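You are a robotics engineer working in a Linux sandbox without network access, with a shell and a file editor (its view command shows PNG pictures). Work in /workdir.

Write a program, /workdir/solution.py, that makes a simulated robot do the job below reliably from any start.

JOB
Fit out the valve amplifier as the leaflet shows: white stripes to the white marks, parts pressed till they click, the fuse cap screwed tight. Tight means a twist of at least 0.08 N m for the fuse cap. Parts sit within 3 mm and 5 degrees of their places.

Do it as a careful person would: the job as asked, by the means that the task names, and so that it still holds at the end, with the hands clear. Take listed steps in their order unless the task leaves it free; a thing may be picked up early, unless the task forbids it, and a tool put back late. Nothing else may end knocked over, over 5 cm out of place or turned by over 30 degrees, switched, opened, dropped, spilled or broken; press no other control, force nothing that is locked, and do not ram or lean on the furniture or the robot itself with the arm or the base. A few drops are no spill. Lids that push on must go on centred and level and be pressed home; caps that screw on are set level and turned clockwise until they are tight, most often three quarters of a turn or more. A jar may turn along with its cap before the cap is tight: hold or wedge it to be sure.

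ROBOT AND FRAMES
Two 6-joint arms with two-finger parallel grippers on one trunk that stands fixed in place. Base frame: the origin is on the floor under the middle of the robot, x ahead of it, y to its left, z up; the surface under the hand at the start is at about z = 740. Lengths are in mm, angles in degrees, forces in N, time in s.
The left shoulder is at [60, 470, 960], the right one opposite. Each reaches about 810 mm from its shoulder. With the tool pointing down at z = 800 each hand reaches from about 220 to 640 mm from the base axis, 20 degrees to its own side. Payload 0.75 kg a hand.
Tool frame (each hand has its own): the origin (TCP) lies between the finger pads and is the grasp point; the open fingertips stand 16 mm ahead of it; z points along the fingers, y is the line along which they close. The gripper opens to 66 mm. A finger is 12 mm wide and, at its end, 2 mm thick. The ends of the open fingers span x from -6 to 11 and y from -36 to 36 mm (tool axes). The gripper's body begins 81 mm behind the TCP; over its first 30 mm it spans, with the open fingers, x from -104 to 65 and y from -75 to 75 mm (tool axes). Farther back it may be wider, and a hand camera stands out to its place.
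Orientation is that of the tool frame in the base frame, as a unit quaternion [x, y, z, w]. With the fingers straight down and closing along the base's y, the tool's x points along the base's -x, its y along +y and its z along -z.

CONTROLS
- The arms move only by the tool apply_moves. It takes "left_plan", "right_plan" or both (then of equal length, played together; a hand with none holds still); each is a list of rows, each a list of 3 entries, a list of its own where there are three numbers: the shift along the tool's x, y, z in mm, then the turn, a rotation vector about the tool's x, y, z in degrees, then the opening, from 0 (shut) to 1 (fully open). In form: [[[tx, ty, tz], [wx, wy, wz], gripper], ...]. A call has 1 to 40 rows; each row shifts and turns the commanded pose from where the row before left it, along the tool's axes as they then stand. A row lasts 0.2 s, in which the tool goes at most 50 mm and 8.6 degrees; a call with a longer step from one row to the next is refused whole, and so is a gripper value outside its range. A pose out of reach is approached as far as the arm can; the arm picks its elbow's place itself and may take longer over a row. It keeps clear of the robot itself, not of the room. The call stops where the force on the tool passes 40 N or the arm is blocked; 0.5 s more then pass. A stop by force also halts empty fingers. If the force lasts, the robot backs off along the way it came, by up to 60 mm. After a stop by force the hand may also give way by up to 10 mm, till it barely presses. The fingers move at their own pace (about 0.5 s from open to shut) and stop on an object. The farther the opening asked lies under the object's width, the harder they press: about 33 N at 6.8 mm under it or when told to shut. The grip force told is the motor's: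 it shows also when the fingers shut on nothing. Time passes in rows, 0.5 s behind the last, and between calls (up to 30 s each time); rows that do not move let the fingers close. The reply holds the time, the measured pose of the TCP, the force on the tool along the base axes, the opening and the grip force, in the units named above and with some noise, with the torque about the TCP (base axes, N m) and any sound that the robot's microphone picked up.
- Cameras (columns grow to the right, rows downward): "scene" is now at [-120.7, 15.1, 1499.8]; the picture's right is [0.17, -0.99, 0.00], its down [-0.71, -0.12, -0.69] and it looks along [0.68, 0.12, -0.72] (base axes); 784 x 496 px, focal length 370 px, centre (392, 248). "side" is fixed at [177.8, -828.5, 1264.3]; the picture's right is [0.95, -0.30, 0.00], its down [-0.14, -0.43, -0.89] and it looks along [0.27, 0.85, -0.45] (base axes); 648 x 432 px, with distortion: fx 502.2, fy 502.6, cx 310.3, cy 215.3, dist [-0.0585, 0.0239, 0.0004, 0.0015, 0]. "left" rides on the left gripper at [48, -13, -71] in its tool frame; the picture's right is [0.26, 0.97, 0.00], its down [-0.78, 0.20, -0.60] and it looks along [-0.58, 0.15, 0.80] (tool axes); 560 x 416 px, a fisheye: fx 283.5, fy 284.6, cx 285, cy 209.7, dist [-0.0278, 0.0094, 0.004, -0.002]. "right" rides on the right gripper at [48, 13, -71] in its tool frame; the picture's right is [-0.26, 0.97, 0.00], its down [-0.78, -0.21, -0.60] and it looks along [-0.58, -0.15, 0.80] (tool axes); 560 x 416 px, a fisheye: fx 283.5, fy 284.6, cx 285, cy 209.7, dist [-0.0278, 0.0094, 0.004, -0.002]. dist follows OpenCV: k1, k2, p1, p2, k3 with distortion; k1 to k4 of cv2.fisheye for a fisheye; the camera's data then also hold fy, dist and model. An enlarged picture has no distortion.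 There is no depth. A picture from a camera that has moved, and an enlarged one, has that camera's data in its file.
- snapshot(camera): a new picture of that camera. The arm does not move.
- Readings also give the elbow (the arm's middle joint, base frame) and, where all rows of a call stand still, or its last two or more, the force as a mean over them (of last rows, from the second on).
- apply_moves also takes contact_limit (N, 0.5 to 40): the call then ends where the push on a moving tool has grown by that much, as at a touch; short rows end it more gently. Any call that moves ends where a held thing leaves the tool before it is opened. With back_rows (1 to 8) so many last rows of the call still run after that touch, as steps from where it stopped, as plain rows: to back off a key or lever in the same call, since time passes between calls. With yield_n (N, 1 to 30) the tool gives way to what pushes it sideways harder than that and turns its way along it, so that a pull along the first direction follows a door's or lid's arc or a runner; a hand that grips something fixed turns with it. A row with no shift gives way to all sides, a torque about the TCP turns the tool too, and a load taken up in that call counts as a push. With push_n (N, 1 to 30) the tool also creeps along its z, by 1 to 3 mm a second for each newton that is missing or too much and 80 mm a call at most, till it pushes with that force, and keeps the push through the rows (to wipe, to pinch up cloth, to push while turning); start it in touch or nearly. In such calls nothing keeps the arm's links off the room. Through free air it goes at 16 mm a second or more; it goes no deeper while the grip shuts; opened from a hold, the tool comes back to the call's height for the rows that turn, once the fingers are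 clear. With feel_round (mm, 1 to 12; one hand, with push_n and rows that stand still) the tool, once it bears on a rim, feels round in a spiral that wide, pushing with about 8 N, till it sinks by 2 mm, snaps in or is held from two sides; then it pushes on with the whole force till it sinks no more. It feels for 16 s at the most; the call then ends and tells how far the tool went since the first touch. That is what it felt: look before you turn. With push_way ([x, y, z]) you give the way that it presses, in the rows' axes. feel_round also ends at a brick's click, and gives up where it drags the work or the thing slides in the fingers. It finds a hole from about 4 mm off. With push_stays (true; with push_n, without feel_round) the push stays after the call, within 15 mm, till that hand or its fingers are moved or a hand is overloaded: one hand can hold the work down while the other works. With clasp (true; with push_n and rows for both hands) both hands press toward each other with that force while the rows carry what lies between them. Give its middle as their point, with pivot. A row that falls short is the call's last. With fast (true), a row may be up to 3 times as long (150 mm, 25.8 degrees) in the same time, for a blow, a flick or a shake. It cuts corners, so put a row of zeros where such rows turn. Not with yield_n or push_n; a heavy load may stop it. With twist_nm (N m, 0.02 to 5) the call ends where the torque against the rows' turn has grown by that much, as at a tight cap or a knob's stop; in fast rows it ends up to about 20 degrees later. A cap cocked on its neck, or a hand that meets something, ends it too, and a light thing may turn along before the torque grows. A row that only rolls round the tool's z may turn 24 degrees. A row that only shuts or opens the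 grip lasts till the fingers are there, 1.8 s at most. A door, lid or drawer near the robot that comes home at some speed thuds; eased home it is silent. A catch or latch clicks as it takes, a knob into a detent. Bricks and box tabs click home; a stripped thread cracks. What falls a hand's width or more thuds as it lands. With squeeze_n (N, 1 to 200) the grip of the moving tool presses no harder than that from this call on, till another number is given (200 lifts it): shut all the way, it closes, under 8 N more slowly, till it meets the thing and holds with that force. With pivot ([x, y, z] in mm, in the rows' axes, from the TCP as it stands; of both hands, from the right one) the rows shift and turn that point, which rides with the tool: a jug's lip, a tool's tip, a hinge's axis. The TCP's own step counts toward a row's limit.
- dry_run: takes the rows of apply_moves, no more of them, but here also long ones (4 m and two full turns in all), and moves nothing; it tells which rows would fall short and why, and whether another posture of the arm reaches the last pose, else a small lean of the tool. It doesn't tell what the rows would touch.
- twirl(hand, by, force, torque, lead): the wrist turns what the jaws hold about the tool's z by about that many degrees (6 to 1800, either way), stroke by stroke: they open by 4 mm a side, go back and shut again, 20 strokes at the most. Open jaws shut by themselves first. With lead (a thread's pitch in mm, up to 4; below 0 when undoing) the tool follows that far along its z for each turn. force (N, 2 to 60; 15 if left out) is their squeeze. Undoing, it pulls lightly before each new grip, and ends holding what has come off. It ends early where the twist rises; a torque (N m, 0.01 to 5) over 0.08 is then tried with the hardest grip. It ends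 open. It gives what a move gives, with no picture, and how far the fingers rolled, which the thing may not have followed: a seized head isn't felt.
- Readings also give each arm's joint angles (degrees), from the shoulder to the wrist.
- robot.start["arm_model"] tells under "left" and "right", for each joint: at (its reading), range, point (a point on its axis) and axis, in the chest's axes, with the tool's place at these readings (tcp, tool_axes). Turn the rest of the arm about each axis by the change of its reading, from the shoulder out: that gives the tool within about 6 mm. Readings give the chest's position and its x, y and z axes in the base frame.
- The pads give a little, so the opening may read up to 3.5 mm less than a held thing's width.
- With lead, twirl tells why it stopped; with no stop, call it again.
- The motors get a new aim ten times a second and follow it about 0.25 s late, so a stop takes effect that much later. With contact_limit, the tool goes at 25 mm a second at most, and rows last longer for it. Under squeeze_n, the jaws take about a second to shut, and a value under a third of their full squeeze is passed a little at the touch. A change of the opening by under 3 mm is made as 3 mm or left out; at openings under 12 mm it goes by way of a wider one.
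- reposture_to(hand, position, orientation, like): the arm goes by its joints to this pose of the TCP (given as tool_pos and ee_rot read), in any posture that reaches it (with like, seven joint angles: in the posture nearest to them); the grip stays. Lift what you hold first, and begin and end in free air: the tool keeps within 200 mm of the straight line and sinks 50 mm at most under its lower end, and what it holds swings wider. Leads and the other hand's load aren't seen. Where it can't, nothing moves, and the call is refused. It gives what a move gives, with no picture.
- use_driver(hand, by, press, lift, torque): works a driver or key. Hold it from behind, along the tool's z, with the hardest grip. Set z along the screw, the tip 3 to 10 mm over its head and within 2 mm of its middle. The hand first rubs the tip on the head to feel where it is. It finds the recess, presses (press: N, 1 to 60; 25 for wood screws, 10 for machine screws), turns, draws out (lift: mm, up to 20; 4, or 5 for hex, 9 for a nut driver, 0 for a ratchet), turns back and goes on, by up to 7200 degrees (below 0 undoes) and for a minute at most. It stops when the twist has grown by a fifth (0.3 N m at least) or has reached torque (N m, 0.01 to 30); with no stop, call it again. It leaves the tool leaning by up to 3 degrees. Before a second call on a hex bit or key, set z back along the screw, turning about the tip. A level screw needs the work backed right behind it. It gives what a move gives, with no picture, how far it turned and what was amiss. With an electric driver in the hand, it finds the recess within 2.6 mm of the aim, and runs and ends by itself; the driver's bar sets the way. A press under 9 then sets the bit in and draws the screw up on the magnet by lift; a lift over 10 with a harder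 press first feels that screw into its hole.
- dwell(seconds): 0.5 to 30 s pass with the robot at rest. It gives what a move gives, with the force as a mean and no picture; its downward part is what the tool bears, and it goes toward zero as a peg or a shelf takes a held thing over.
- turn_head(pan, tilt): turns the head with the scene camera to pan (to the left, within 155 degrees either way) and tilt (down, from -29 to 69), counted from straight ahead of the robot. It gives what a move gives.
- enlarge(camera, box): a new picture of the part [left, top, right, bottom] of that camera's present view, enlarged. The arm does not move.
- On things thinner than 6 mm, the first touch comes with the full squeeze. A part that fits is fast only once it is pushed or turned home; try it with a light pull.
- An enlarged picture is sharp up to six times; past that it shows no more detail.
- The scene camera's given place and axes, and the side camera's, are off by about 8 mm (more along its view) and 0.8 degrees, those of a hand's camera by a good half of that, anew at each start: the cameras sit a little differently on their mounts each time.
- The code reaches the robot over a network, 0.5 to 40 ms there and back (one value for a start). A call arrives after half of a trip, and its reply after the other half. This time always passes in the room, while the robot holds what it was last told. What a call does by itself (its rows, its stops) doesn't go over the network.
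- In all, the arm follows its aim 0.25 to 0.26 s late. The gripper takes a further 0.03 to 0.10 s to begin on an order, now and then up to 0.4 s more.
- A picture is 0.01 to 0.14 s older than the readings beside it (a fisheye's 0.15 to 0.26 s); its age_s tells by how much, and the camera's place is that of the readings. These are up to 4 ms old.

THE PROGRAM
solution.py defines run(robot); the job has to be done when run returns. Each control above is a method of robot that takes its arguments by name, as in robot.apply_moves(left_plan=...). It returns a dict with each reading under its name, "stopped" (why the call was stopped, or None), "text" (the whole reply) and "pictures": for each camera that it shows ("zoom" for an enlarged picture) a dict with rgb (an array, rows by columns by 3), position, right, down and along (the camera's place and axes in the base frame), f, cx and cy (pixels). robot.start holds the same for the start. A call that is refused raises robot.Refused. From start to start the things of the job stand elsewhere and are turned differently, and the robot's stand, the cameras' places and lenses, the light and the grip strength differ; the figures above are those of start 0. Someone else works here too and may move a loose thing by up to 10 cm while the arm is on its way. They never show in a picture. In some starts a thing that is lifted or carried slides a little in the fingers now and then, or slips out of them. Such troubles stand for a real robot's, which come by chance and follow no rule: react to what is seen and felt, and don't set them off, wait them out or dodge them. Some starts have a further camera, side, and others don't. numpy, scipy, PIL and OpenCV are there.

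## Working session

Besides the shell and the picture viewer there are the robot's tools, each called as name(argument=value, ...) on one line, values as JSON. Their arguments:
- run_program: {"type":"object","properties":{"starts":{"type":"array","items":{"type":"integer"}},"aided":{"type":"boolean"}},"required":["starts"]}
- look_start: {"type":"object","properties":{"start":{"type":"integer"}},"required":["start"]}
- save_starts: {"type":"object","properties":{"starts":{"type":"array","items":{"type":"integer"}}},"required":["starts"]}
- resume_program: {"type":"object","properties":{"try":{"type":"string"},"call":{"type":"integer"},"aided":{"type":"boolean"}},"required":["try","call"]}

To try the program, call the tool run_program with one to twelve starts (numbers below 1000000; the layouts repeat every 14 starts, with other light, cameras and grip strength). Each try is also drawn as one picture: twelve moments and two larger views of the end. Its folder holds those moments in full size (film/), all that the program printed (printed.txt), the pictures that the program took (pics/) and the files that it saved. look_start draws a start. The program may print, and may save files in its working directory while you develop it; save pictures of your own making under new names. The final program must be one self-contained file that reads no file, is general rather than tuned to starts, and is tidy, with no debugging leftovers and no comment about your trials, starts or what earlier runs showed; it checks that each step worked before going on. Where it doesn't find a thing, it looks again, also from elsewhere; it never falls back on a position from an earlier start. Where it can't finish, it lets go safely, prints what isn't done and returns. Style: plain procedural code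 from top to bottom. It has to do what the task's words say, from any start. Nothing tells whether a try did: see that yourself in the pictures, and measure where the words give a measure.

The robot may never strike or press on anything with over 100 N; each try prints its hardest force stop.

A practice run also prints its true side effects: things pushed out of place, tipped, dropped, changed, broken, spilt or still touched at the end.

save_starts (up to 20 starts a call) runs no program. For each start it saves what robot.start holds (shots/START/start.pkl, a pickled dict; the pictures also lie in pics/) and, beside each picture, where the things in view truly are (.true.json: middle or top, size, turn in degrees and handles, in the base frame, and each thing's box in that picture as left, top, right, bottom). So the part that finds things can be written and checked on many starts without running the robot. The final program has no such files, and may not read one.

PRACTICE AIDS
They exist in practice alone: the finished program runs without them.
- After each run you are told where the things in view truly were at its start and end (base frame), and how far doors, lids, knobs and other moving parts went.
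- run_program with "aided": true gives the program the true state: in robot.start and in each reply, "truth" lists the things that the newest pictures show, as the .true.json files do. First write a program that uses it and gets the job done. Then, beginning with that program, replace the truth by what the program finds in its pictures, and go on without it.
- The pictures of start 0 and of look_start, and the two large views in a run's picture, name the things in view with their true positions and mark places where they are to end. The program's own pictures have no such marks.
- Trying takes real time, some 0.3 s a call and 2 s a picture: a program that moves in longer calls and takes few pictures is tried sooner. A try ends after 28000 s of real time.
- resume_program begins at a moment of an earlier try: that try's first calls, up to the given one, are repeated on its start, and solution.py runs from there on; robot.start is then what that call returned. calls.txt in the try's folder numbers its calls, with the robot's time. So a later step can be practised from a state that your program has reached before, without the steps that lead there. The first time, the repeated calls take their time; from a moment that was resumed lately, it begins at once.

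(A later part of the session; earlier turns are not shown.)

```bash
cd /workdir; cat src/70_slide.py src/80_fit.py src/90_run.py
```

```text
# ---------------------------------------------------------------------------------------------
# Drawing the chassis up to where the hands can work on it from above
# ---------------------------------------------------------------------------------------------
HANDLES = ([((x, y), max(height - 4.5, 11.5), 2 * radius, range(0, 360, 15)) for x, y, radius, height, _ in SOCKETS]
           + [(TRANSFORMER, 26, 50, (90, 270)), (FUSE_HOLDER, 14, 18, range(0, 360, 15))])   # place, height, width, turns


def chassis_goal(yaw):
    """Turned so, at the table's front edge, between the trays, with the fuse holder right under a hand."""
    corners = carry(rz(yaw), FOOTPRINT)
    left, right = (carry(T, TRAY_SOLIDS[0].points)[:, 1] for T in world.trays)
    low, high = right.max() + 16 - corners[:, 1].min(), left.min() - 16 - corners[:, 1].max()
    places = [shift(242 - corners[:, 0].min(), y, DECK) @ rz(yaw)
              for y in np.linspace(min(low, (low + high) / 2), max(high, (low + high) / 2), 30)]
    reach = lambda T: min(norm(carry(T, (*FUSE_HOLDER, 0))[:2] - SHOULDER[hand][:2]) for hand in HANDS)
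    return min(places, key=lambda T: abs(T[1, 3] - 25) + 5 * max(reach(T) - 583, 0))


def handle_options(hand, goal):
    """For each of the chassis' stout features, a hand's best grasps for sliding it to the goal."""
    pull, options = unit(goal[:3, 3] - world.chassis[:3, 3]), []
    for place, height, width, turns in HANDLES:
        rows, holds = grasps([height], range(-56, 57, 8), turns)
        holds = shift(*place) @ holds
        poses = world.chassis @ holds
        cost = (pose_costs(hand, poses, width + 12, [backed(40), lambda T: between(world.chassis, goal, 0.5) @ holds])
                + strain(posture(hand, goal @ holds)) + (rows[:, 1] / 45) ** 2 + 2 * (1 - (poses[:, :3, 1] @ pull) ** 2))
        options += [Record(hold=holds[i], cost=cost[i], width=width, point=carry(poses[i], PAD))
                    for i in np.argsort(cost)[:12:2] if cost[i] < 20]
    return options


def choose_handles(goal):
    """Two grasps, well apart, that share the pull about evenly."""
    pull, pairs = unit(goal[:3, 3] - world.chassis[:3, 3]), []
    for a, b in itertools.product(*(handle_options(hand, goal) for hand in HANDS)):
        span = b.point - a.point
        if norm(span) > 110:
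            couple = np.cross((a.point + b.point) / 2 - world.chassis[:3, 3], pull)[2] / norm(span)
            pairs.append((a.cost + b.cost + 8 * abs(couple) + 400 / norm(span), a, b))
    for _, *pair in sorted(pairs, key=lambda entry: entry[0])[:150]:
        left, right = (posture(hand, world.chassis @ handle.hold) for hand, handle in zip(HANDS, pair))
        if gap(arm_points("left", left, OPENING), arm_solids("right", right, OPENING)) > 30:
            return dict(zip(HANDS, pair))
    return None


def drag(goal):
    """With both hands on the chassis, pull and steer it by as much force as it turns out to take."""
    start, lefts = world.chassis, [np.inf] * 4
    holds = {hand: shift(z=-3) @ inv(start) @ tool(hand) for hand in HANDS}
    widths = {hand: arms[hand].width for hand in HANDS}
    first = here = np.array([carry(tool(hand), PAD) for hand in HANDS])
    pull, couple = 4 * unit(goal[:3, 3] - start[:3, 3]), np.zeros(3)
    for _ in range(35):
        lefts.append(way_to_go(world.chassis, goal))
        if not 8 < lefts[-1] < lefts[-5] - 3 or any(abs(arms[hand].width - widths[hand]) > 4 for hand in HANDS):
            break
        want, plans = between(world.chassis, goal, min(1, 22 / lefts[-1])), {}
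        for hand, force in zip(HANDS, (pull + couple, pull - couple)):
            path = line(hand, world.chassis @ holds[hand], want @ holds[hand], 8)
            plans[hand] = rows_along(hand, path, [jacobian(hand, q, PAD)[:, :3] @ force for q in path])
        play(plans, 0)
        wanted = carry(want @ inv(world.chassis), here)
        here = np.array([carry(tool(hand), PAD) for hand in HANDS])
        lags = (wanted - here) * [1, 1, 0]
        pull, couple = pull + 0.11 * lags.mean(0), couple + 0.15 * (lags[0] - lags[1])
        couple *= 6 / max(norm(couple), 6)
        while max(norm(pull + couple), norm(pull - couple)) > 7:
            pull *= 0.97
        turn = rz(heading(here[1] - here[0]) - heading(first[1] - first[0]))
        world.chassis = shift(*here.mean(0)[:2]) @ turn @ shift(*-first.mean(0)[:2]) @ start
    play({hand: rows_along(hand, line(hand, tool(hand), world.chassis @ holds[hand], 8)) for hand in HANDS})


def slide_chassis(goal):
    """Take hold of the chassis, draw it towards the goal and let go."""
    map_room()
    stops = (between(world.chassis, goal, share) for share in (1, 0.6, 0.3))
    stop, handles = next(((T, h) for T in stops for h in [choose_handles(T)] if h), (None, None))
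    if not handles:
        raise Trouble("there is no hold on the chassis")
    for hand, handle in handles.items():
        arms[hand].opening = handle.width + 12
        travel(hand, posture(hand, world.chassis @ handle.hold @ shift(z=-40)))
        straight(hand, world.chassis @ handle.hold, 8)
        settle_at(hand, world.chassis @ handle.hold, PAD, 1.5)
    with contextlib.suppress(Trouble):      # the chassis may stick, or a hand slip off it
        if all([grip(hand, 0) > handle.width - 6 for hand, handle in handles.items()]):
            drag(stop)
    for hand, handle in handles.items():
        grip(hand, handle.width + 14)
    map_room()
    for hand in HANDS:
        withdraw(hand)
    park(*HANDS)
    check_chassis()


# ---------------------------------------------------------------------------------------------
# Fitting parts
# ---------------------------------------------------------------------------------------------
FEELING = np.vstack([np.zeros((3, 3)), ring_points(1, 0, 4)[[0, 2, 1, 3]], ring_points(1.8, 0, 5)])
TRIES = 3
TIGHT = 0.14        # N m


def loose(kind):
    """The loose parts of a kind; one that has fallen on the chassis comes first."""
    if not any(part.kind is kind for part in world.loose):
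        search(kind)
    parts = [part for part in world.loose if part.kind is kind]
    return [part for part in parts if on_deck(kind, part.pose)] or parts


def take(job):
    """Get a part into a hand that can fit it: directly, by way of the other hand, or after setting it down anew."""
    seats = {hand: seat_grasps(hand, job) for hand in HANDS}
    for detour in (7, 14, 22, 30):
        def choose(hand, part):
            if not upright(part):
                return picks_across(hand, part)
            moves = picks_to_move(hand, part) if job.kind is not FUSE else []
            for option in moves:
                option.cost += seats[hand][1].min(initial=5) + detour
            return picks_to_fit(hand, part, seats[hand]) + moves

        make_room(loose(job.kind), choose)
        option = pick_up(loose(job.kind), choose)
        passed = not upright(option.part) and pass_on(option.hand, job)
        hand = OTHER[option.hand] if passed else option.hand
        if option.fits or passed and job.kind in LONG + [FUSE]:
            return hand
        set_down(hand, job)
    raise Trouble(f"no hand can fit the {job.kind.name}")


def seat_view(camera, job):
    """A view of the chassis round a job's seat."""
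    around = np.clip(job.pose[:3, 3] * [1, 1, 0] + ring_points(110, 0, 8), (-150, -100, 0), (150, 100, 0))
    return chassis_view(camera, world.chassis, np.vstack([around, ball(carry(job.pose, Z * (job.rims[0] + 30)), 25)]))


def chassis_fit(view, job):
    loads = [solid for hand, arm in arms.items() if arm.load for solid in placed(tool(hand), solids_of(arm.load))]
    return fit([Record(**{**vars(view), "covers": view.covers + loads})], chassis_outline, world.chassis,
               freedom(world.chassis @ job.pose, (4, 4, 3), (1, 1, 1)), 4)


def chassis_seen(hand, job):
    """The chassis' pose as a hand's camera shows it round a job's seat."""
    found = chassis_fit(seat_view(hand, job), job)
    if found.score < 0.4:
        raise Trouble("the chassis is not where it was")
    return found.pose


def views_of_load(hand, job):
    """The chassis' pose, and views of the load over it from the hand and from the head that agree on that pose."""
    check_hold(hand)
    chassis, load = chassis_seen(hand, job), arms[hand].load
    views = [part_view(hand, load.kind, tool(hand) @ load.pose, 10), seat_view("scene", job)]
    found = chassis_fit(views[1], job)
    views[1].camera = chassis @ inv(found.pose) @ views[1].camera
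    for view in views:
        view.covers += placed(chassis, CHASSIS_SOLIDS + bodies(world.fitted))
    return chassis, views[:1 + (found.score > 0.4)]


def line_up(hand, job):
    """Bring the load over its seat, and tell the seat's pose on the chassis, turned as suits the arm."""
    load = arms[hand].load
    if job.kind.pins:
        find_stripe(hand, np.arange(-157.5, 180, 45), 2)
    spins = np.array([rz(spin) for spin in SPINS.get(job.kind, [0])])
    cost = seat_costs(hand, job, spins @ inv(load.pose))
    if not np.isfinite(cost.min()):
        load.tries = TRIES
        raise Trouble(f"the seat of the {job.kind.name} is out of reach")
    place = job.pose @ spins[cost.argmin()]
    park(OTHER[hand])
    travel(hand, posture(hand, world.chassis @ place @ shift(z=job.rims[0] + 16) @ inv(load.pose), 0), 2)
    return place


def height_over(hand, seat):
    return (inv(seat) @ tool(hand) @ arms[hand].load.pose)[2, 3]


def bear_down(hand, seat, height, force=0):
    """Move the load down its seat's axis to a height, pressing with a force on top of that."""
    load = arms[hand].load
    path = line(hand, seat @ shift(z=height_over(hand, seat)) @ inv(load.pose), seat @ shift(z=height) @ inv(load.pose), 2)
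    pushes = [jacobian(hand, q, load.pose[:3, 3])[:, :3] @ (-force * seat[:3, 2]) for q in path]
    play({hand: rows_along(hand, path, pushes)})
    return height_over(hand, seat)


def sinks_past(hand, seat, rim):
    """Lower the load gently along the seat's axis; tell whether it goes past the height of a rim."""
    load = arms[hand].load
    above = seat @ shift(z=rim + 3.5) @ inv(load.pose)
    straight(hand, above, 5)
    settle_at(hand, above, load.pose[:3, 3], 0.5, 4)
    return any(bear_down(hand, seat, rim - 3.5, force) < rim - 2 for force in (0, 2, 4))


def pass_rim(hand, job, place, rim):
    """Get the load past a rim, measuring it anew after each miss; tell the seat's pose."""
    load = arms[hand].load
    for offset in FEELING:
        chassis, views = views_of_load(hand, job)
        pose, score = load_seen(hand, views)
        if score < 0.25:
            raise Trouble(f"the {load.kind.name} is not to be seen in the hand")
        shifted, load.pose = differs(load.kind, pose, load.pose, 12, 10), pose
        if shifted:
            raise Trouble(f"the {load.kind.name} has shifted in the hand")
        seat = chassis @ place @ shift(*offset)
        if sinks_past(hand, seat, rim):
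            chassis, views = views_of_load(hand, job)
            pose, score = load_seen(hand, views)
            miss = inv(chassis @ place) @ tool(hand) @ pose
            if score > 0.25 and norm(miss[:2, 3]) < 4 and miss[2, 3] < rim and angle(miss[:3, 2], Z) < 12:
                return seat @ rz(-heading(miss[:3, 0]) * (load.kind in KNOBS))
        straight(hand, seat @ shift(z=rim + 12) @ inv(load.pose), 4, 2)
    raise Trouble(f"the {load.kind.name} does not go into its seat")


def press_home(hand, job, seat, forces):
    """Press the load into its seat, harder and harder, till it clicks or, if it has no click, is down."""
    height = bear_down(hand, seat, job.stop - 2)
    for force in forces:
        if "snap" in state.heard or height < job.stop + (-6 if job.clicks else 1):
            break
        height = bear_down(hand, seat, max(height - 5, job.stop - 4), force)
    bear_down(hand, seat, height - 0.5, 5 * job.clicks)


def press_on_top(job):
    """Press a part that stands in its seat home with shut fingertips."""
    rows, holds = grasps([job.kind.height], range(-36, 37, 6), range(0, 360, 15), [TIP[2]])
    poses = world.chassis @ job.pose @ shift(z=8) @ holds
    best = {hand: best_pose(hand, poses, (rows[:, 1] / 12) ** 2, 0, [lifted(35), lifted(-10)]) for hand in HANDS}
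    hand = min(HANDS, key=lambda hand: best[hand][1])
    if best[hand][1] > 40:
        raise Trouble(f"the top of the {job.kind.name} is out of reach")
    park(OTHER[hand])
    grip(hand, 0)
    travel(hand, posture(hand, shift(z=35) @ poses[best[hand][0]], 0), 2)
    seat, hold = chassis_seen(hand, job) @ job.pose, holds[best[hand][0]]
    straight(hand, seat @ shift(z=job.stop + 10) @ hold, 6)
    settle_at(hand, seat @ shift(z=job.stop + 10) @ hold, TIP)
    arms[hand].load = Record(pose=inv(hold))
    try:
        press_home(hand, job, seat, (8, 14, 20, 25, 29) if job.clicks else (5,))
    finally:
        arms[hand].load = None
    withdraw(hand)
    return hand


def seat_error(camera, job):
    """How far above its seat the camera shows a fitted part; infinite if it doesn't show it there."""
    T = world.chassis @ job.pose @ shift(z=job.stop)
    view = part_view(camera, job.kind, T, 45)
    view.covers += placed(world.chassis, CHASSIS_SOLIDS + [solid for other in world.fitted if other is not job
                                                           for solid in solids_of(other)])
    found = fit([view], job.kind.outline, T, freedom(T, (1.5, 1.5, 4), (1, 1, 0)), 4)
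    return (inv(T) @ found.pose)[2, 3] if found.score > 0.3 else np.inf


def seat_part(hand, job):
    """Put the load into its seat, press it in and let go."""
    load = arms[hand].load
    load.tries += 1
    place = line_up(hand, job)
    state.heard = ""
    for rim in job.rims:
        seat = pass_rim(hand, job, place, rim)
    world.fitted.append(job)
    try:
        press_home(hand, job, seat, (5, 10, 15, 20, 25) if job.clicks else (4,))
    finally:
        arms[hand].load = None
        map_room()
    grip(hand, load.width + 10)
    withdraw(hand)


def fit_part(job):
    """Fit a part and make sure that it is home: by its click, or if it has none, by the look of it."""
    hand = next((hand for hand in HANDS if arms[hand].load), None)
    if job not in world.fitted:
        hand = hand or take(job)
        seat_part(hand, job)
    for _ in range(3):
        if job.clicks and "snap" in state.heard:
            return
        error = seat_error(hand, job) if hand else np.inf
        if error > 3.5:
            park(*HANDS)
            error = min(error, seat_error("scene", job))
        if error < 3.5 and not job.clicks:
            return
        if error > 10:
            world.fitted.remove(job)
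            raise Trouble(f"the {job.kind.name} is not in its seat")
        hand = press_on_top(job)
    raise Trouble(f"the {job.kind.name} does not go home")


def tighten(job):
    """Screw the cap down, stroke by stroke, till two strokes running end at a twist that makes it tight."""
    holds = np.array([job.pose @ shift(z=19) @ rz(-turn) @ DOWN @ shift(*-PAD) for turn in np.arange(0, 360, 7.5)])
    hand = min(HANDS, key=lambda hand: np.median(strain(posture(hand, world.chassis @ holds))))

    def stroke(chassis):
        path = posture(hand, chassis @ holds, 0)
        path = np.roll(path, -np.nan_to_num(np.abs(path[:, 5] + 146 * SIDE[hand]), nan=360).argmin(), 0)[:40]
        if np.isnan(path).any():
            raise Trouble("the fuse cap is out of reach")
        return path

    park(OTHER[hand])
    arms[hand].opening = 40
    travel(hand, stroke(shift(z=40) @ world.chassis)[0], 2)
    path, stops = stroke(chassis_seen(hand, job)), 0
    start = forward(hand, path[0])
    straight(hand, start, 6)
    for _ in range(8):
        follow({hand: paced(hand, [joints(hand), path[0]], spin=8.2)})
        settle_at(hand, start, PAD, 1, 3)
        if grip(hand, 0, 28) < 2 * CAP.radius - 6:
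            raise Trouble("the fuse cap is not on its holder")
        stops = stops + 1 if play({hand: rows_along(hand, path[1:])}, twist_nm=TIGHT) else 0
        grip(hand, 38)
        if stops == 2:
            return withdraw(hand)
    raise Trouble("the fuse cap does not get tight")


# ---------------------------------------------------------------------------------------------
# The job, in the leaflet's order: the part, its place, the height of its foot when it is home
# and the heights above that at which it has to pass a rim.
# ---------------------------------------------------------------------------------------------
STEPS = ([(COVER, TRANSFORMER, 0, (51, 40)), (FUSE, FUSE_HOLDER, 0, (20,)), (CAP, FUSE_HOLDER, 12, (20,))]
         + [(CAPACITOR, place, 0, (12,)) for place in CLAMPS]
         + [(SMALL, socket[:2], 12.7, (10,)) for socket in SOCKETS[:2]] + [(BROWN, SOCKETS[4][:2], 17, (14,))]
         + [(SCREEN, socket[:2], 0, (69, 13)) for socket in SOCKETS[:2]]
         + [(LARGE, socket[:2], 17, (14,)) for socket in SOCKETS[2:4]]
         + [(kind, SHAFTS[i], 3, (13,)) for kind, i in ((BLACK_KNOB, 1), (GREY_KNOB, 0), (GREY_KNOB, 2))])
JOBS = [Record(kind=kind, pose=shift(*place, z), rims=rims, stop=6 * (kind is CAP), clicks=kind not in (COVER, FUSE, CAP))
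        for kind, place, z, rims in STEPS]


def get_bearings():
    for attempt in range(3):
        try:
            calibrate()
            return survey()
        except Exception as trouble:
            print(f"Trouble: {trouble}.")
            follow({hand: paced(hand, [joints(hand), HOME[hand]]) for hand in HANDS})
    raise Trouble("the chassis and its trays are not to be seen")


def clear_the_way(goal):
    """Move the parts that the chassis would push along."""
    stand, way = (hull(np.vstack([carry(T, FOOTPRINT + z * Z) for T in poses for z in (50, -50)]))
                  for poses in ([world.chassis], [world.chassis, goal]))
    for part in list(world.loose):
        points = carry(part.pose, part.kind.points)
        if gap(points, [way]) < min(8, gap(points, [stand]) - 4) and best_pick([part], picks_to_move):
            set_down(pick_up([part], picks_to_move).hand, keep_off=[way])


def draw_up(tolerance):
    """Bring the chassis to where the hands can work on it, if it is farther off than that; square it if it will turn."""
    yaw = heading(world.chassis[:3, 0])
    yaw += np.clip(90 * round(yaw / 90) - yaw, -15, 15)
    for attempt in range(5):
        goal = chassis_goal(yaw if attempt < 2 else heading(world.chassis[:3, 0]))
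        if way_to_go(world.chassis, goal) < tolerance:
            return
        clear_hands()
        clear_the_way(goal)
        slide_chassis(goal)
        survey()


def clear_hands(keep=False):
    """Take the hands off whatever they are at and park them; they may keep a part that is ready to be fitted."""
    for hand, arm in arms.items():
        if not arm.load or arm.width < max(arm.load.width - 6, 1):
            arm.load = None
            grip(hand, arm.width + 12)
    for hand, arm in sorted(arms.items(), key=lambda item: item[1].load is not None):
        for _ in range(3):
            if clearance(arm_points(hand, joints(hand), arm.width, arm.load)[None])[0] < 12:
                withdraw(hand, 35)
        if arm.load and not (keep and 0 < arm.load.tries < TRIES):
            set_down(hand)
        park(hand)


def persist(step, *arguments):
    """Do a step; after a trouble, clear the hands, look everything over and try again."""
    for attempt in range(8):
        try:
            if attempt:
                clear_hands(keep=True)
                moved = check_chassis()
                survey()
                if moved > 30 and step is not draw_up:
                    draw_up(60)
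            return step(*arguments)
        except Exception as trouble:
            print(f"Trouble: {trouble}.")
    raise Trouble("a step failed again and again")


def run(robot):
    undone = [f"the {job.kind.name} is not fitted" for job in JOBS]
    undone.insert(3, "the fuse cap is not screwed tight")
    try:
        begin(robot)
        get_bearings()
        with contextlib.suppress(Trouble):
            persist(draw_up, 24)
        for job in JOBS:
            for step in [fit_part] + [tighten] * (job.kind is CAP):
                persist(step, job)
                undone.pop(0)
    except Exception as trouble:
        print(f"Giving up: {trouble}.")
    for _ in range(3):
        try:
            clear_hands()
            break
        except Exception as trouble:
            print(f"Trouble: {trouble}.")
    print("Not done: " + "; ".join(undone) + "." if undone else "The amplifier is fitted out.")
```

```bash
cd /workdir; cat src/20_fit.py src/30_models.py; cat dev/off.py
```

```text
# ---------------------------------------------------------------------------------------------
# Fitting outline models to pictures
# An outline is an array of rows: point (3), tangent (3), a vector towards the brighter side (3;
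# zero where either side may be brighter) and a weight.
# ---------------------------------------------------------------------------------------------
LUMINANCE = np.float32([0.35, 0.77, 0.28])


def view_of(picture, camera):
    """A picture without distortion, made ready for fitting; camera is its pose."""
    rgb = cv2.GaussianBlur(np.asarray(picture["rgb"], np.float32), (0, 0), 0.9)
    light = np.log(rgb + 20)
    slopes = [cv2.Sobel(light, cv2.CV_32F, dx, 1 - dx, scale=1 / 8) for dx in (1, 0)]
    grain = np.percentile(np.abs(slopes[0][::2, ::2]), 40)
    return Record(raw=picture["rgb"], rgb=rgb, slopes=slopes, camera=camera, f=picture["f"], size=np.array(rgb.shape[1::-1]),
                  centre=np.array([picture["cx"], picture["cy"]]) - 0.5, faint=0.012 + 4 * grain,
                  maps={}, covers=[], free=np.ones(rgb.shape[:2], np.float32))


def project(view, points):
    q = carry(inv(view.camera), points)
    return view.f * q[..., :2] / np.maximum(q[..., 2:], 1) + view.centre


def sight(view, pixel):
    pixel = np.asarray(pixel, float)
    flat = (pixel - view.centre) / view.f
    return unit(np.concatenate([flat, np.ones(flat.shape[:-1] + (1,))], -1)) @ view.camera[:3, :3].T


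def on_level(view, pixel, z):
    ray = sight(view, pixel)
    return view.camera[:3, 3] + ray * ((z - view.camera[2, 3]) / ray[..., 2:])


def inside(view, pixels, border=3):
    return ((pixels >= border) & (pixels < view.size - border)).all(-1)


def sample(image, pixels):
    pixels = np.asarray(pixels, np.float32)
    grid = pixels.reshape(len(pixels), -1, 2)
    values = cv2.remap(image, grid, None, cv2.INTER_LINEAR, borderMode=cv2.BORDER_REPLICATE)
    return values.reshape(pixels.shape[:-1] + image.shape[2:])


def line_edge(a, b, bright=(0, 0, 0), weight=1., step=3.):
    a, b = np.asarray(a, float), np.asarray(b, float)
    count = max(1, round(norm(b - a) / step))
    rows = np.tile(np.r_[a, unit(b - a), bright, weight], (count, 1))
    rows[:, :3] += np.outer((np.arange(count) + 0.5) / count, b - a)
    return rows


def round_edge(centre, radius, outside=0, upward=0, weight=1., step=3.):
    """A level circle; outside and upward (1, 0 or -1) tell which side of it is brighter."""
    count = max(8, round(2 * np.pi * radius / step))
    out = ring_points(1, 0, count)
    return np.column_stack([centre + radius * out, np.cross(Z, out), outside * out + upward * Z,
                            np.full(count, weight)])


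def flank_edges(eye, centre, low, high, outside=0, weight=1., step=3.):
    """The two outlines of an upright cone's flank between low and high, each (radius, z)."""
    (r0, z0), (r1, z1) = low, high
    to_eye = eye - [centre[0], centre[1], z0]
    share = (r0 + to_eye[2] * (r1 - r0) / (z1 - z0)) / max(norm(to_eye[:2]), 1e-6)
    if abs(share) >= 0.98:
        return np.zeros((0, 10))
    rows = []
    for side in (-1, 1):
        a = heading(to_eye) + side * np.degrees(np.arccos(share))
        out = np.array([cos(a), sin(a), 0])
        rows.append(line_edge(np.r_[centre[:2], z0] + r0 * out, np.r_[centre[:2], z1] + r1 * out,
                              outside * out, weight, step))
    return np.vstack(rows)


def trace(view, outline, T, twists):
    """The outline's visible points in the picture, with their normals and how the twists move them."""
    eye = view.camera[:3, 3]
    rows = outline(carry(inv(T), eye))
    points = carry(T, rows[:, :3])
    pixels = project(view, points)
    seen = inside(view, pixels) & ((points - eye) @ view.camera[:3, 2] > 15)
    seen[seen] = ~hidden(points[seen], eye, view.covers, 0.8)
    if view.free is not None and len(rows):
        seen &= sample(view.free, pixels) > 0.5
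    rows, points, pixels = rows[seen], points[seen], pixels[seen]
    tangent = project(view, points + 0.1 * rows[:, 3:6] @ T[:3, :3].T) - pixels
    normal = unit(tangent) @ [[0, 1], [-1, 0]]
    side = ((project(view, points + 0.1 * rows[:, 6:9] @ T[:3, :3].T) - pixels) * normal).sum(1)
    signed = np.abs(side) > 1e-3
    normal[signed & (side < 0)] *= -1
    moved = points + 0.01 * (twists[:, None, :3] + np.cross(twists[:, None, 3:], points))
    flow = (project(view, moved) - pixels) / 0.01
    squeezed = norm(tangent, axis=1) * norm(points - eye, axis=1) / (0.1 * view.f)
    return Record(pixels=pixels, normal=normal, signed=signed, flow=flow, rows=rows,
                  weight=rows[:, 9] * np.clip(squeezed, 0.1, 1))


def edge_strength(view, across, lengthwise, signed):
    """0 to 1: how clearly the colour steps across an edge, given the slopes across and along it."""
    step = np.where(signed, across @ LUMINANCE, norm(across, axis=-1) / 1.6)
    step = np.maximum(step - 0.6 * norm(lengthwise, axis=-1), 0)
    return step, step ** 2 / (step ** 2 + view.faint ** 2)


def fine_edges(view):
    """Edge strength (0 to 255) at each pixel, for 12 signed and 6 unsigned directions."""
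    gx, gy = view.slopes
    xx, xy, yy = (np.einsum("ijk,ijk->ij", a, b) for a, b in ((gx, gx), (gx, gy), (gy, gy)))
    light_x, light_y, layers = gx @ LUMINANCE, gy @ LUMINANCE, [None] * 18
    for k in range(6):
        c, s = np.float32(cos(30 * k)), np.float32(sin(30 * k))
        across = np.abs(c * c * xx + 2 * c * s * xy + s * s * yy)
        spoil, step = 0.45 * np.sqrt(np.abs(xx + yy - across)), c * light_x + s * light_y
        for index, value in ((k, step), (k + 6, -step), (k + 12, np.sqrt(across) / 1.6)):
            value = np.maximum(value - spoil, 0) ** 2
            layers[index] = cv2.convertScaleAbs(cv2.blur(value / (value + np.float32(view.faint ** 2)), (2, 2)), alpha=255)
    return layers


def edge_maps(view, cell):
    """Edge strength (0 to 1) in cells of so many pixels, for each of the directions."""
    if "fine" not in view.maps:
        view.maps["fine"] = fine_edges(view)
    if cell not in view.maps:
        maps = []
        for fine in view.maps["fine"]:
            near = cv2.blur(cv2.dilate(fine, np.ones((cell + 1, cell + 1), np.uint8)), (cell + 1, cell + 1))
            near = near[cell // 2::cell, cell // 2::cell] / np.float32(255)
            maps.append(np.pad(near - 0.6 * cv2.blur(near, (9, 9)), 1))
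        view.maps[cell] = np.array(maps)
    return view.maps[cell]


def edge_layers(traced):
    direction = np.round(atan2(traced.normal[:, 1], traced.normal[:, 0]) / 30).astype(int)
    return np.where(traced.signed, direction % 12, 12 + direction % 6)


def rough_scores(view, traced, offsets, cell):
    """How well the traced outline lies on edges for each row of offsets (amounts of its twists)."""
    maps = edge_maps(view, cell)
    pixels = traced.pixels + np.tensordot(offsets, traced.flow, 1)
    cells = np.clip((pixels / cell + 1).astype(int), 0, np.array(maps.shape[:0:-1]) - 1)
    return maps[edge_layers(traced), cells[..., 1], cells[..., 0]] @ traced.weight


def rough_guesses(views, outline, T, twists, count):
    """The likeliest poses on a grid over the twists' range, as amounts of the twists."""
    traces = [trace(view, outline, T, twists) for view in views]
    flow = np.concatenate([t.flow.reshape(len(twists), -1) for t in traces], 1)
    if flow.shape[1] < 20:
        return [np.zeros(len(twists))]
    modes, spans, _ = np.linalg.svd(flow / np.sqrt(flow.shape[1] / 2), full_matrices=False)
    for cell in (3, 4, 6, 8, 12, 16, 24):
        steps = np.floor(2.6 * spans / cell + 0.3).astype(int)
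        if np.prod(2. * steps + 1) < 20000:
            break
    grid = np.array(list(itertools.product(*[np.arange(-n, n + 1) for n in steps])))
    offsets = grid * cell / np.maximum(spans, 1e-6) @ modes.T
    near = norm(offsets, axis=1) < 3.2
    grid, offsets = grid[near], offsets[near]
    total = sum(t.weight.sum() for t in traces)
    score = sum(rough_scores(v, t, offsets, cell) for v, t in zip(views, traces)) / total
    score -= 0.004 * (offsets ** 2).sum(1)
    guesses = []
    for _ in range(count):
        best = score.argmax()
        if score[best] > -9:
            guesses.append((offsets[best], cell))
        score[np.abs(grid - grid[best]).max(1) <= 1] = -10
    return guesses


def edge_candidates(view, traced, reach):
    """For each point, the offsets along its normal of the four clearest edges, and their strengths."""
    n = traced.normal[:, None, None]
    t = n @ [[0, 1], [-1, 0]]
    offsets = np.arange(-reach - 1, reach + 2.)
    pixels = traced.pixels[:, None, None] + offsets[:, None, None] * n + np.array([-1.5, 0, 1.5])[:, None] * t
    gx, gy = (sample(slope, pixels).mean(2) for slope in view.slopes)
    step, strength = edge_strength(view, gx * n[..., 0] + gy * n[..., 1], gx * t[..., 0] + gy * t[..., 1],
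                                   traced.signed[:, None])
    left, middle, right = step[:, :-2], step[:, 1:-1], step[:, 2:]
    peak = np.where((middle > left) & (middle >= right), strength[:, 1:-1], 0)
    exact = offsets[1:-1] + np.clip(0.5 * (right - left) / np.maximum(2 * middle - left - right, 1e-9), -0.5, 0.5)
    order = np.argsort(-peak * (1 - 0.3 * np.abs(exact) / reach), axis=1)[:, :4]
    return np.take_along_axis(exact, order, 1), np.take_along_axis(peak, order, 1)


def settle(views, outline, T0, twists, amounts, blur, sharp):
    """Pull the outline onto the nearest edges, ever more narrowly."""
    found = Record(pose=screw(amounts @ twists) @ T0, score=0., support=0., amounts=amounts,
                   spread=np.eye(len(twists)))
    for width in [w for w in (8, 5, 3, 2) if sharp < w <= blur] + [sharp, sharp]:
        traces = [(v, trace(v, outline, found.pose, twists)) for v in views]
        traces = [(v, t) for v, t in traces if len(t.weight)]
        if sum(len(t.weight) for _, t in traces) < 8:
            return found
        candidates = [edge_candidates(v, t, int(2.5 * width + 2)) for v, t in traces]
        offset, strength = (np.vstack([c[i] for c in candidates]) for i in (0, 1))
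        slope = np.vstack([np.einsum("kni,ni->nk", t.flow, t.normal) for _, t in traces])
        weight = np.concatenate([t.weight for _, t in traces])
        change = np.zeros(len(twists))
        for _ in range(4):
            belief = strength * np.exp(-0.5 * ((offset - (slope @ change)[:, None]) / width) ** 2)
            share = belief / (belief.sum(1, keepdims=True) + 0.15) * weight[:, None] / (3 * width ** 2)
            information = (slope.T * share.sum(1)) @ slope + np.eye(len(twists))
            change = np.linalg.solve(information, slope.T @ (share * offset).sum(1) - found.amounts)
        amounts = found.amounts + change
        support = belief.max(1) @ weight
        found = Record(pose=screw(amounts @ twists) @ T0, score=support / weight.sum(), support=support,
                       amounts=amounts, spread=np.linalg.inv(information))
    return found


def fit(views, outline, T, twists, tries=3, sharp=1.2):
    """The pose near T, within the twists' range, at which the outline best matches the pictures."""
    starts = [(np.zeros(len(twists)), 3)]
    if tries:
        starts += [g for g in rough_guesses(views, outline, T, twists, tries) if isinstance(g, tuple)]
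    results = [settle(views, outline, T, twists, amounts, max(cell, 3), sharp) for amounts, cell in starts]
    return max(results, key=lambda r: r.support * (1 - 0.006 * r.amounts @ r.amounts))


# ---------------------------------------------------------------------------------------------
# The chassis. Its frame: the middle of the red deck, x to the right and y to the back as the
# leaflet shows it, z up.
# ---------------------------------------------------------------------------------------------
TABLE, MAT, LYING, DECK = 740., 748., 760., 788.
TABLE_GREY = 100.       # the table's brightness in a balanced picture
LARGE_PINS = np.array([(0, -6.5), (8, 0), (-8, 0), (0, 9.5)])
SMALL_PINS = 0.7 * LARGE_PINS
SOCKETS = [(-105, -18, 14, 12.7, SMALL_PINS), (105, -18, 14, 12.7, SMALL_PINS), (-40, -12, 17, 17, LARGE_PINS),
           (40, -12, 17, 17, LARGE_PINS), (-30, 60, 17, 17, LARGE_PINS)]     # x, y, radius, height, holes
CLAMPS = [(25, 62), (73, 62)]
SHAFTS = [(-75, -70), (0, -70), (75, -70)]
FUSE_HOLDER = (118, 62)
TRANSFORMER = (-105, 52)
LETTERS = [(-46.9, [-87.35, -5.6, 0.15, 4.5, 7.05, 12.45, 15.1, 58.2, 62.55, 69.75, 76.25, 83.5, 89.5],
            [(-87, -84), (-72, -70), (-66, -64), (-12, -9), (15, 19), (56, 66), (70, 79), (89, 94)],
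            [(-87, -84), (-72, -70), (-66, -64), (-12, -9), (-6, -2), (15, 19), (70, 79), (83, 94)]),
           (41.7, [106.75, 112.5, 116.85, 125.8], [(106, 111), (125, 130)], [(113, 116), (125, 130)])]
CHASSIS_SOLIDS = ([block((-140, 140), (-98, 98), (-48, 0)), block((-130, -80), (22, 82), (0, 40)),
                   block((-123, -87), (30, 74), (40, 51)), drum(9, 0, 20, FUSE_HOLDER)]
                  + [block((s * 140, s * 152), (-100, 100), (-48, 4)) for s in (-1, 1)]
                  + [drum(r, 0, h, (x, y)) for x, y, r, h, _ in SOCKETS]
                  + [drum(3.2, 0, 16, c) for c in SHAFTS] + [drum(19, 0, 12, c) for c in CLAMPS])


def deck_edges():
    rows = []
    for x, y, radius, height, holes in SOCKETS:
        rows.append(round_edge((x, y, height), radius, -1))
        rows += [round_edge((x + a, y + b, height), 1.6 + radius / 20, 1, weight=0.6) for a, b in holes[:3]]
    marks = [(x, y - 22, 1.3) for x, y, *_ in SOCKETS] + [(x, y - 22, 0.85) for x, y in SHAFTS]
    for x, y, half in marks:
        for s in (-1, 1):
            rows.append(line_edge((x + s * half, y - 3, 0), (x + s * half, y + 3, 0), -s * X, 1.5, 1.5))
            rows.append(line_edge((x - 0.4, y + s * 3.6, 0), (x + 0.4, y + s * 3.6, 0), -s * Y, 1.5, 0.4))
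    for y, stems, tops, bottoms in LETTERS:
        rows += [line_edge((x + s * 0.72, y - 1.5, 0), (x + s * 0.72, y + 2.5, 0), -s * X, 0.5, 2)
                 for x in stems for s in (-1, 1)]
        rows += [line_edge((a, y + s * 3.35, 0), (b, y + s * 3.35, 0), -s * Y, 1, 2)
                 for s, spans in ((1, tops), (-1, bottoms)) for a, b in spans]
    rows += [round_edge((x, y, 12), radius, weight=0.6) for x, y in CLAMPS for radius in (16.1, 18.9)]
    rows += [round_edge((x, y, 16), 2.2, weight=0.5) for x, y in SHAFTS]
    for s in (-1, 1):
        rows.append(line_edge((-138, s * 97.8, -0.2), (138, s * 97.8, -0.2), weight=0.5, step=5))
        rows.append(line_edge((s * 139.9, -95, 0), (s * 139.9, 95, 0), -s * X, 0.4, 5))
        rows.append(line_edge((-105 + s * 25.1, 24, 0), (-105 + s * 25.1, 80, 0), s * X, 0.7))
        rows.append(line_edge((-128, 52 + s * 30.1, 0), (-82, 52 + s * 30.1, 0), s * Y, 0.7))
    return np.vstack(rows)


DECK_EDGES = deck_edges()


def chassis_outline(eye):
    rows = [DECK_EDGES, round_edge((*FUSE_HOLDER, 20), 8.9, weight=0.6, step=2),
            round_edge((*FUSE_HOLDER, 0), 9.05, 1, step=2), flank_edges(eye, FUSE_HOLDER, (9, 1), (9, 19), 1, step=2)]
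    rows += [flank_edges(eye, (x, y), (r, 3), (r, h), -1, 0.6) for x, y, r, h, _ in SOCKETS[2:]]
    rows = np.vstack(rows)
    return rows[~hidden(rows[:, :3], eye, CHASSIS_SOLIDS[:-2])]

import sys; sys.path.insert(0,'/workdir')
import glob as _g
for _f in sorted(_g.glob('/workdir/src/*.py'))+['/workdir/dev/wrap.py']: exec(compile(open(_f).read(),_f,'exec'))
import glob, json
from PIL import Image
DEV.out=sys.stdout; print=builtins.print; fit=_fit; find_parts=_find_parts
def getview(run,i):
    D=undump('%s/v/%03d.pkl'%(rundir(run),i)); v=view_of(dict(rgb=cv2.imdecode(D['png'],1),f=D['f'],cx=D['centre'][0]+.5,cy=D['centre'][1]+.5),D['camera']); v.covers=D['covers']; v.D=D; return v
def rundir(r): return r if '/' in r else glob.glob('/workdir/runs/%s_start%s'%tuple(r.split(':')))[0]
def sheet(ims,out='/workdir/view/a.png',cols=3,w=None):
    if w: ims=[cv2.resize(i,(w,int(i.shape[0]*w/i.shape[1])),interpolation=cv2.INTER_AREA) for i in ims]
    H=max(i.shape[0] for i in ims);W=max(i.shape[1] for i in ims);cols=min(cols,len(ims))
    M=np.zeros((H*((len(ims)+cols-1)//cols),W*cols,3),np.uint8)
    for k,i in enumerate(ims): M[(k//cols)*H:(k//cols)*H+i.shape[0],(k%cols)*W:(k%cols)*W+i.shape[1]]=i
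    Image.fromarray(M).save(out)
import re
_gains={}
def gains_of(run):
    """white balance for runs that were recorded without one"""
    if run not in _gains:
        f=rundir(run)+'/gains.pkl'
        if os.path.exists(f): _gains[run]=pickle.load(open(f,'rb'))
        elif int(rundir(run).split('/')[-1][:3])>31: _gains[run]=dict(scene=1,left=1,right=1)
        else:
            G={}
            for i in range(3,18):
                v=getview(run,i); p='%s/v/%03d_camera_sighting.pkl'%(rundir(run),i)
                if v.D['by']=='chassis_view': G.setdefault(v.D['cam'],[]).append(table_colour(v,undump(p)['pose'] if os.path.exists(p) else v.camera@inv(camera_sighting(v,chassis_outline,v.D['chassis'],8,2.5,6).camera)))
            _gains[run]={c:100/np.median(g,0) for c,g in G.items()}; pickle.dump(_gains[run],open(f,'wb'))
    return _gains[run]
def bview(run,i):
    D=undump('%s/v/%03d.pkl'%(rundir(run),i)); v=view_of(dict(rgb=np.float32(cv2.imdecode(D['png'],1)*gains_of(run)[D['cam']]),f=D['f'],cx=D['centre'][0]+.5,cy=D['centre'][1]+.5),D['camera']); v.covers=D['covers']; v.D=D; return v
def views_by(run,by):
    return [int(f[-7:-4]) for f in sorted(glob.glob(rundir(run)+'/v/[0-9][0-9][0-9].pkl')) if undump(f)['by']==by]
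state.reading={'time':0}
RUNS=['031:43','031:46','031:47','031:49','031:50','031:53','031:54','024:28','024:30','024:31','024:34','024:37','024:38']
```

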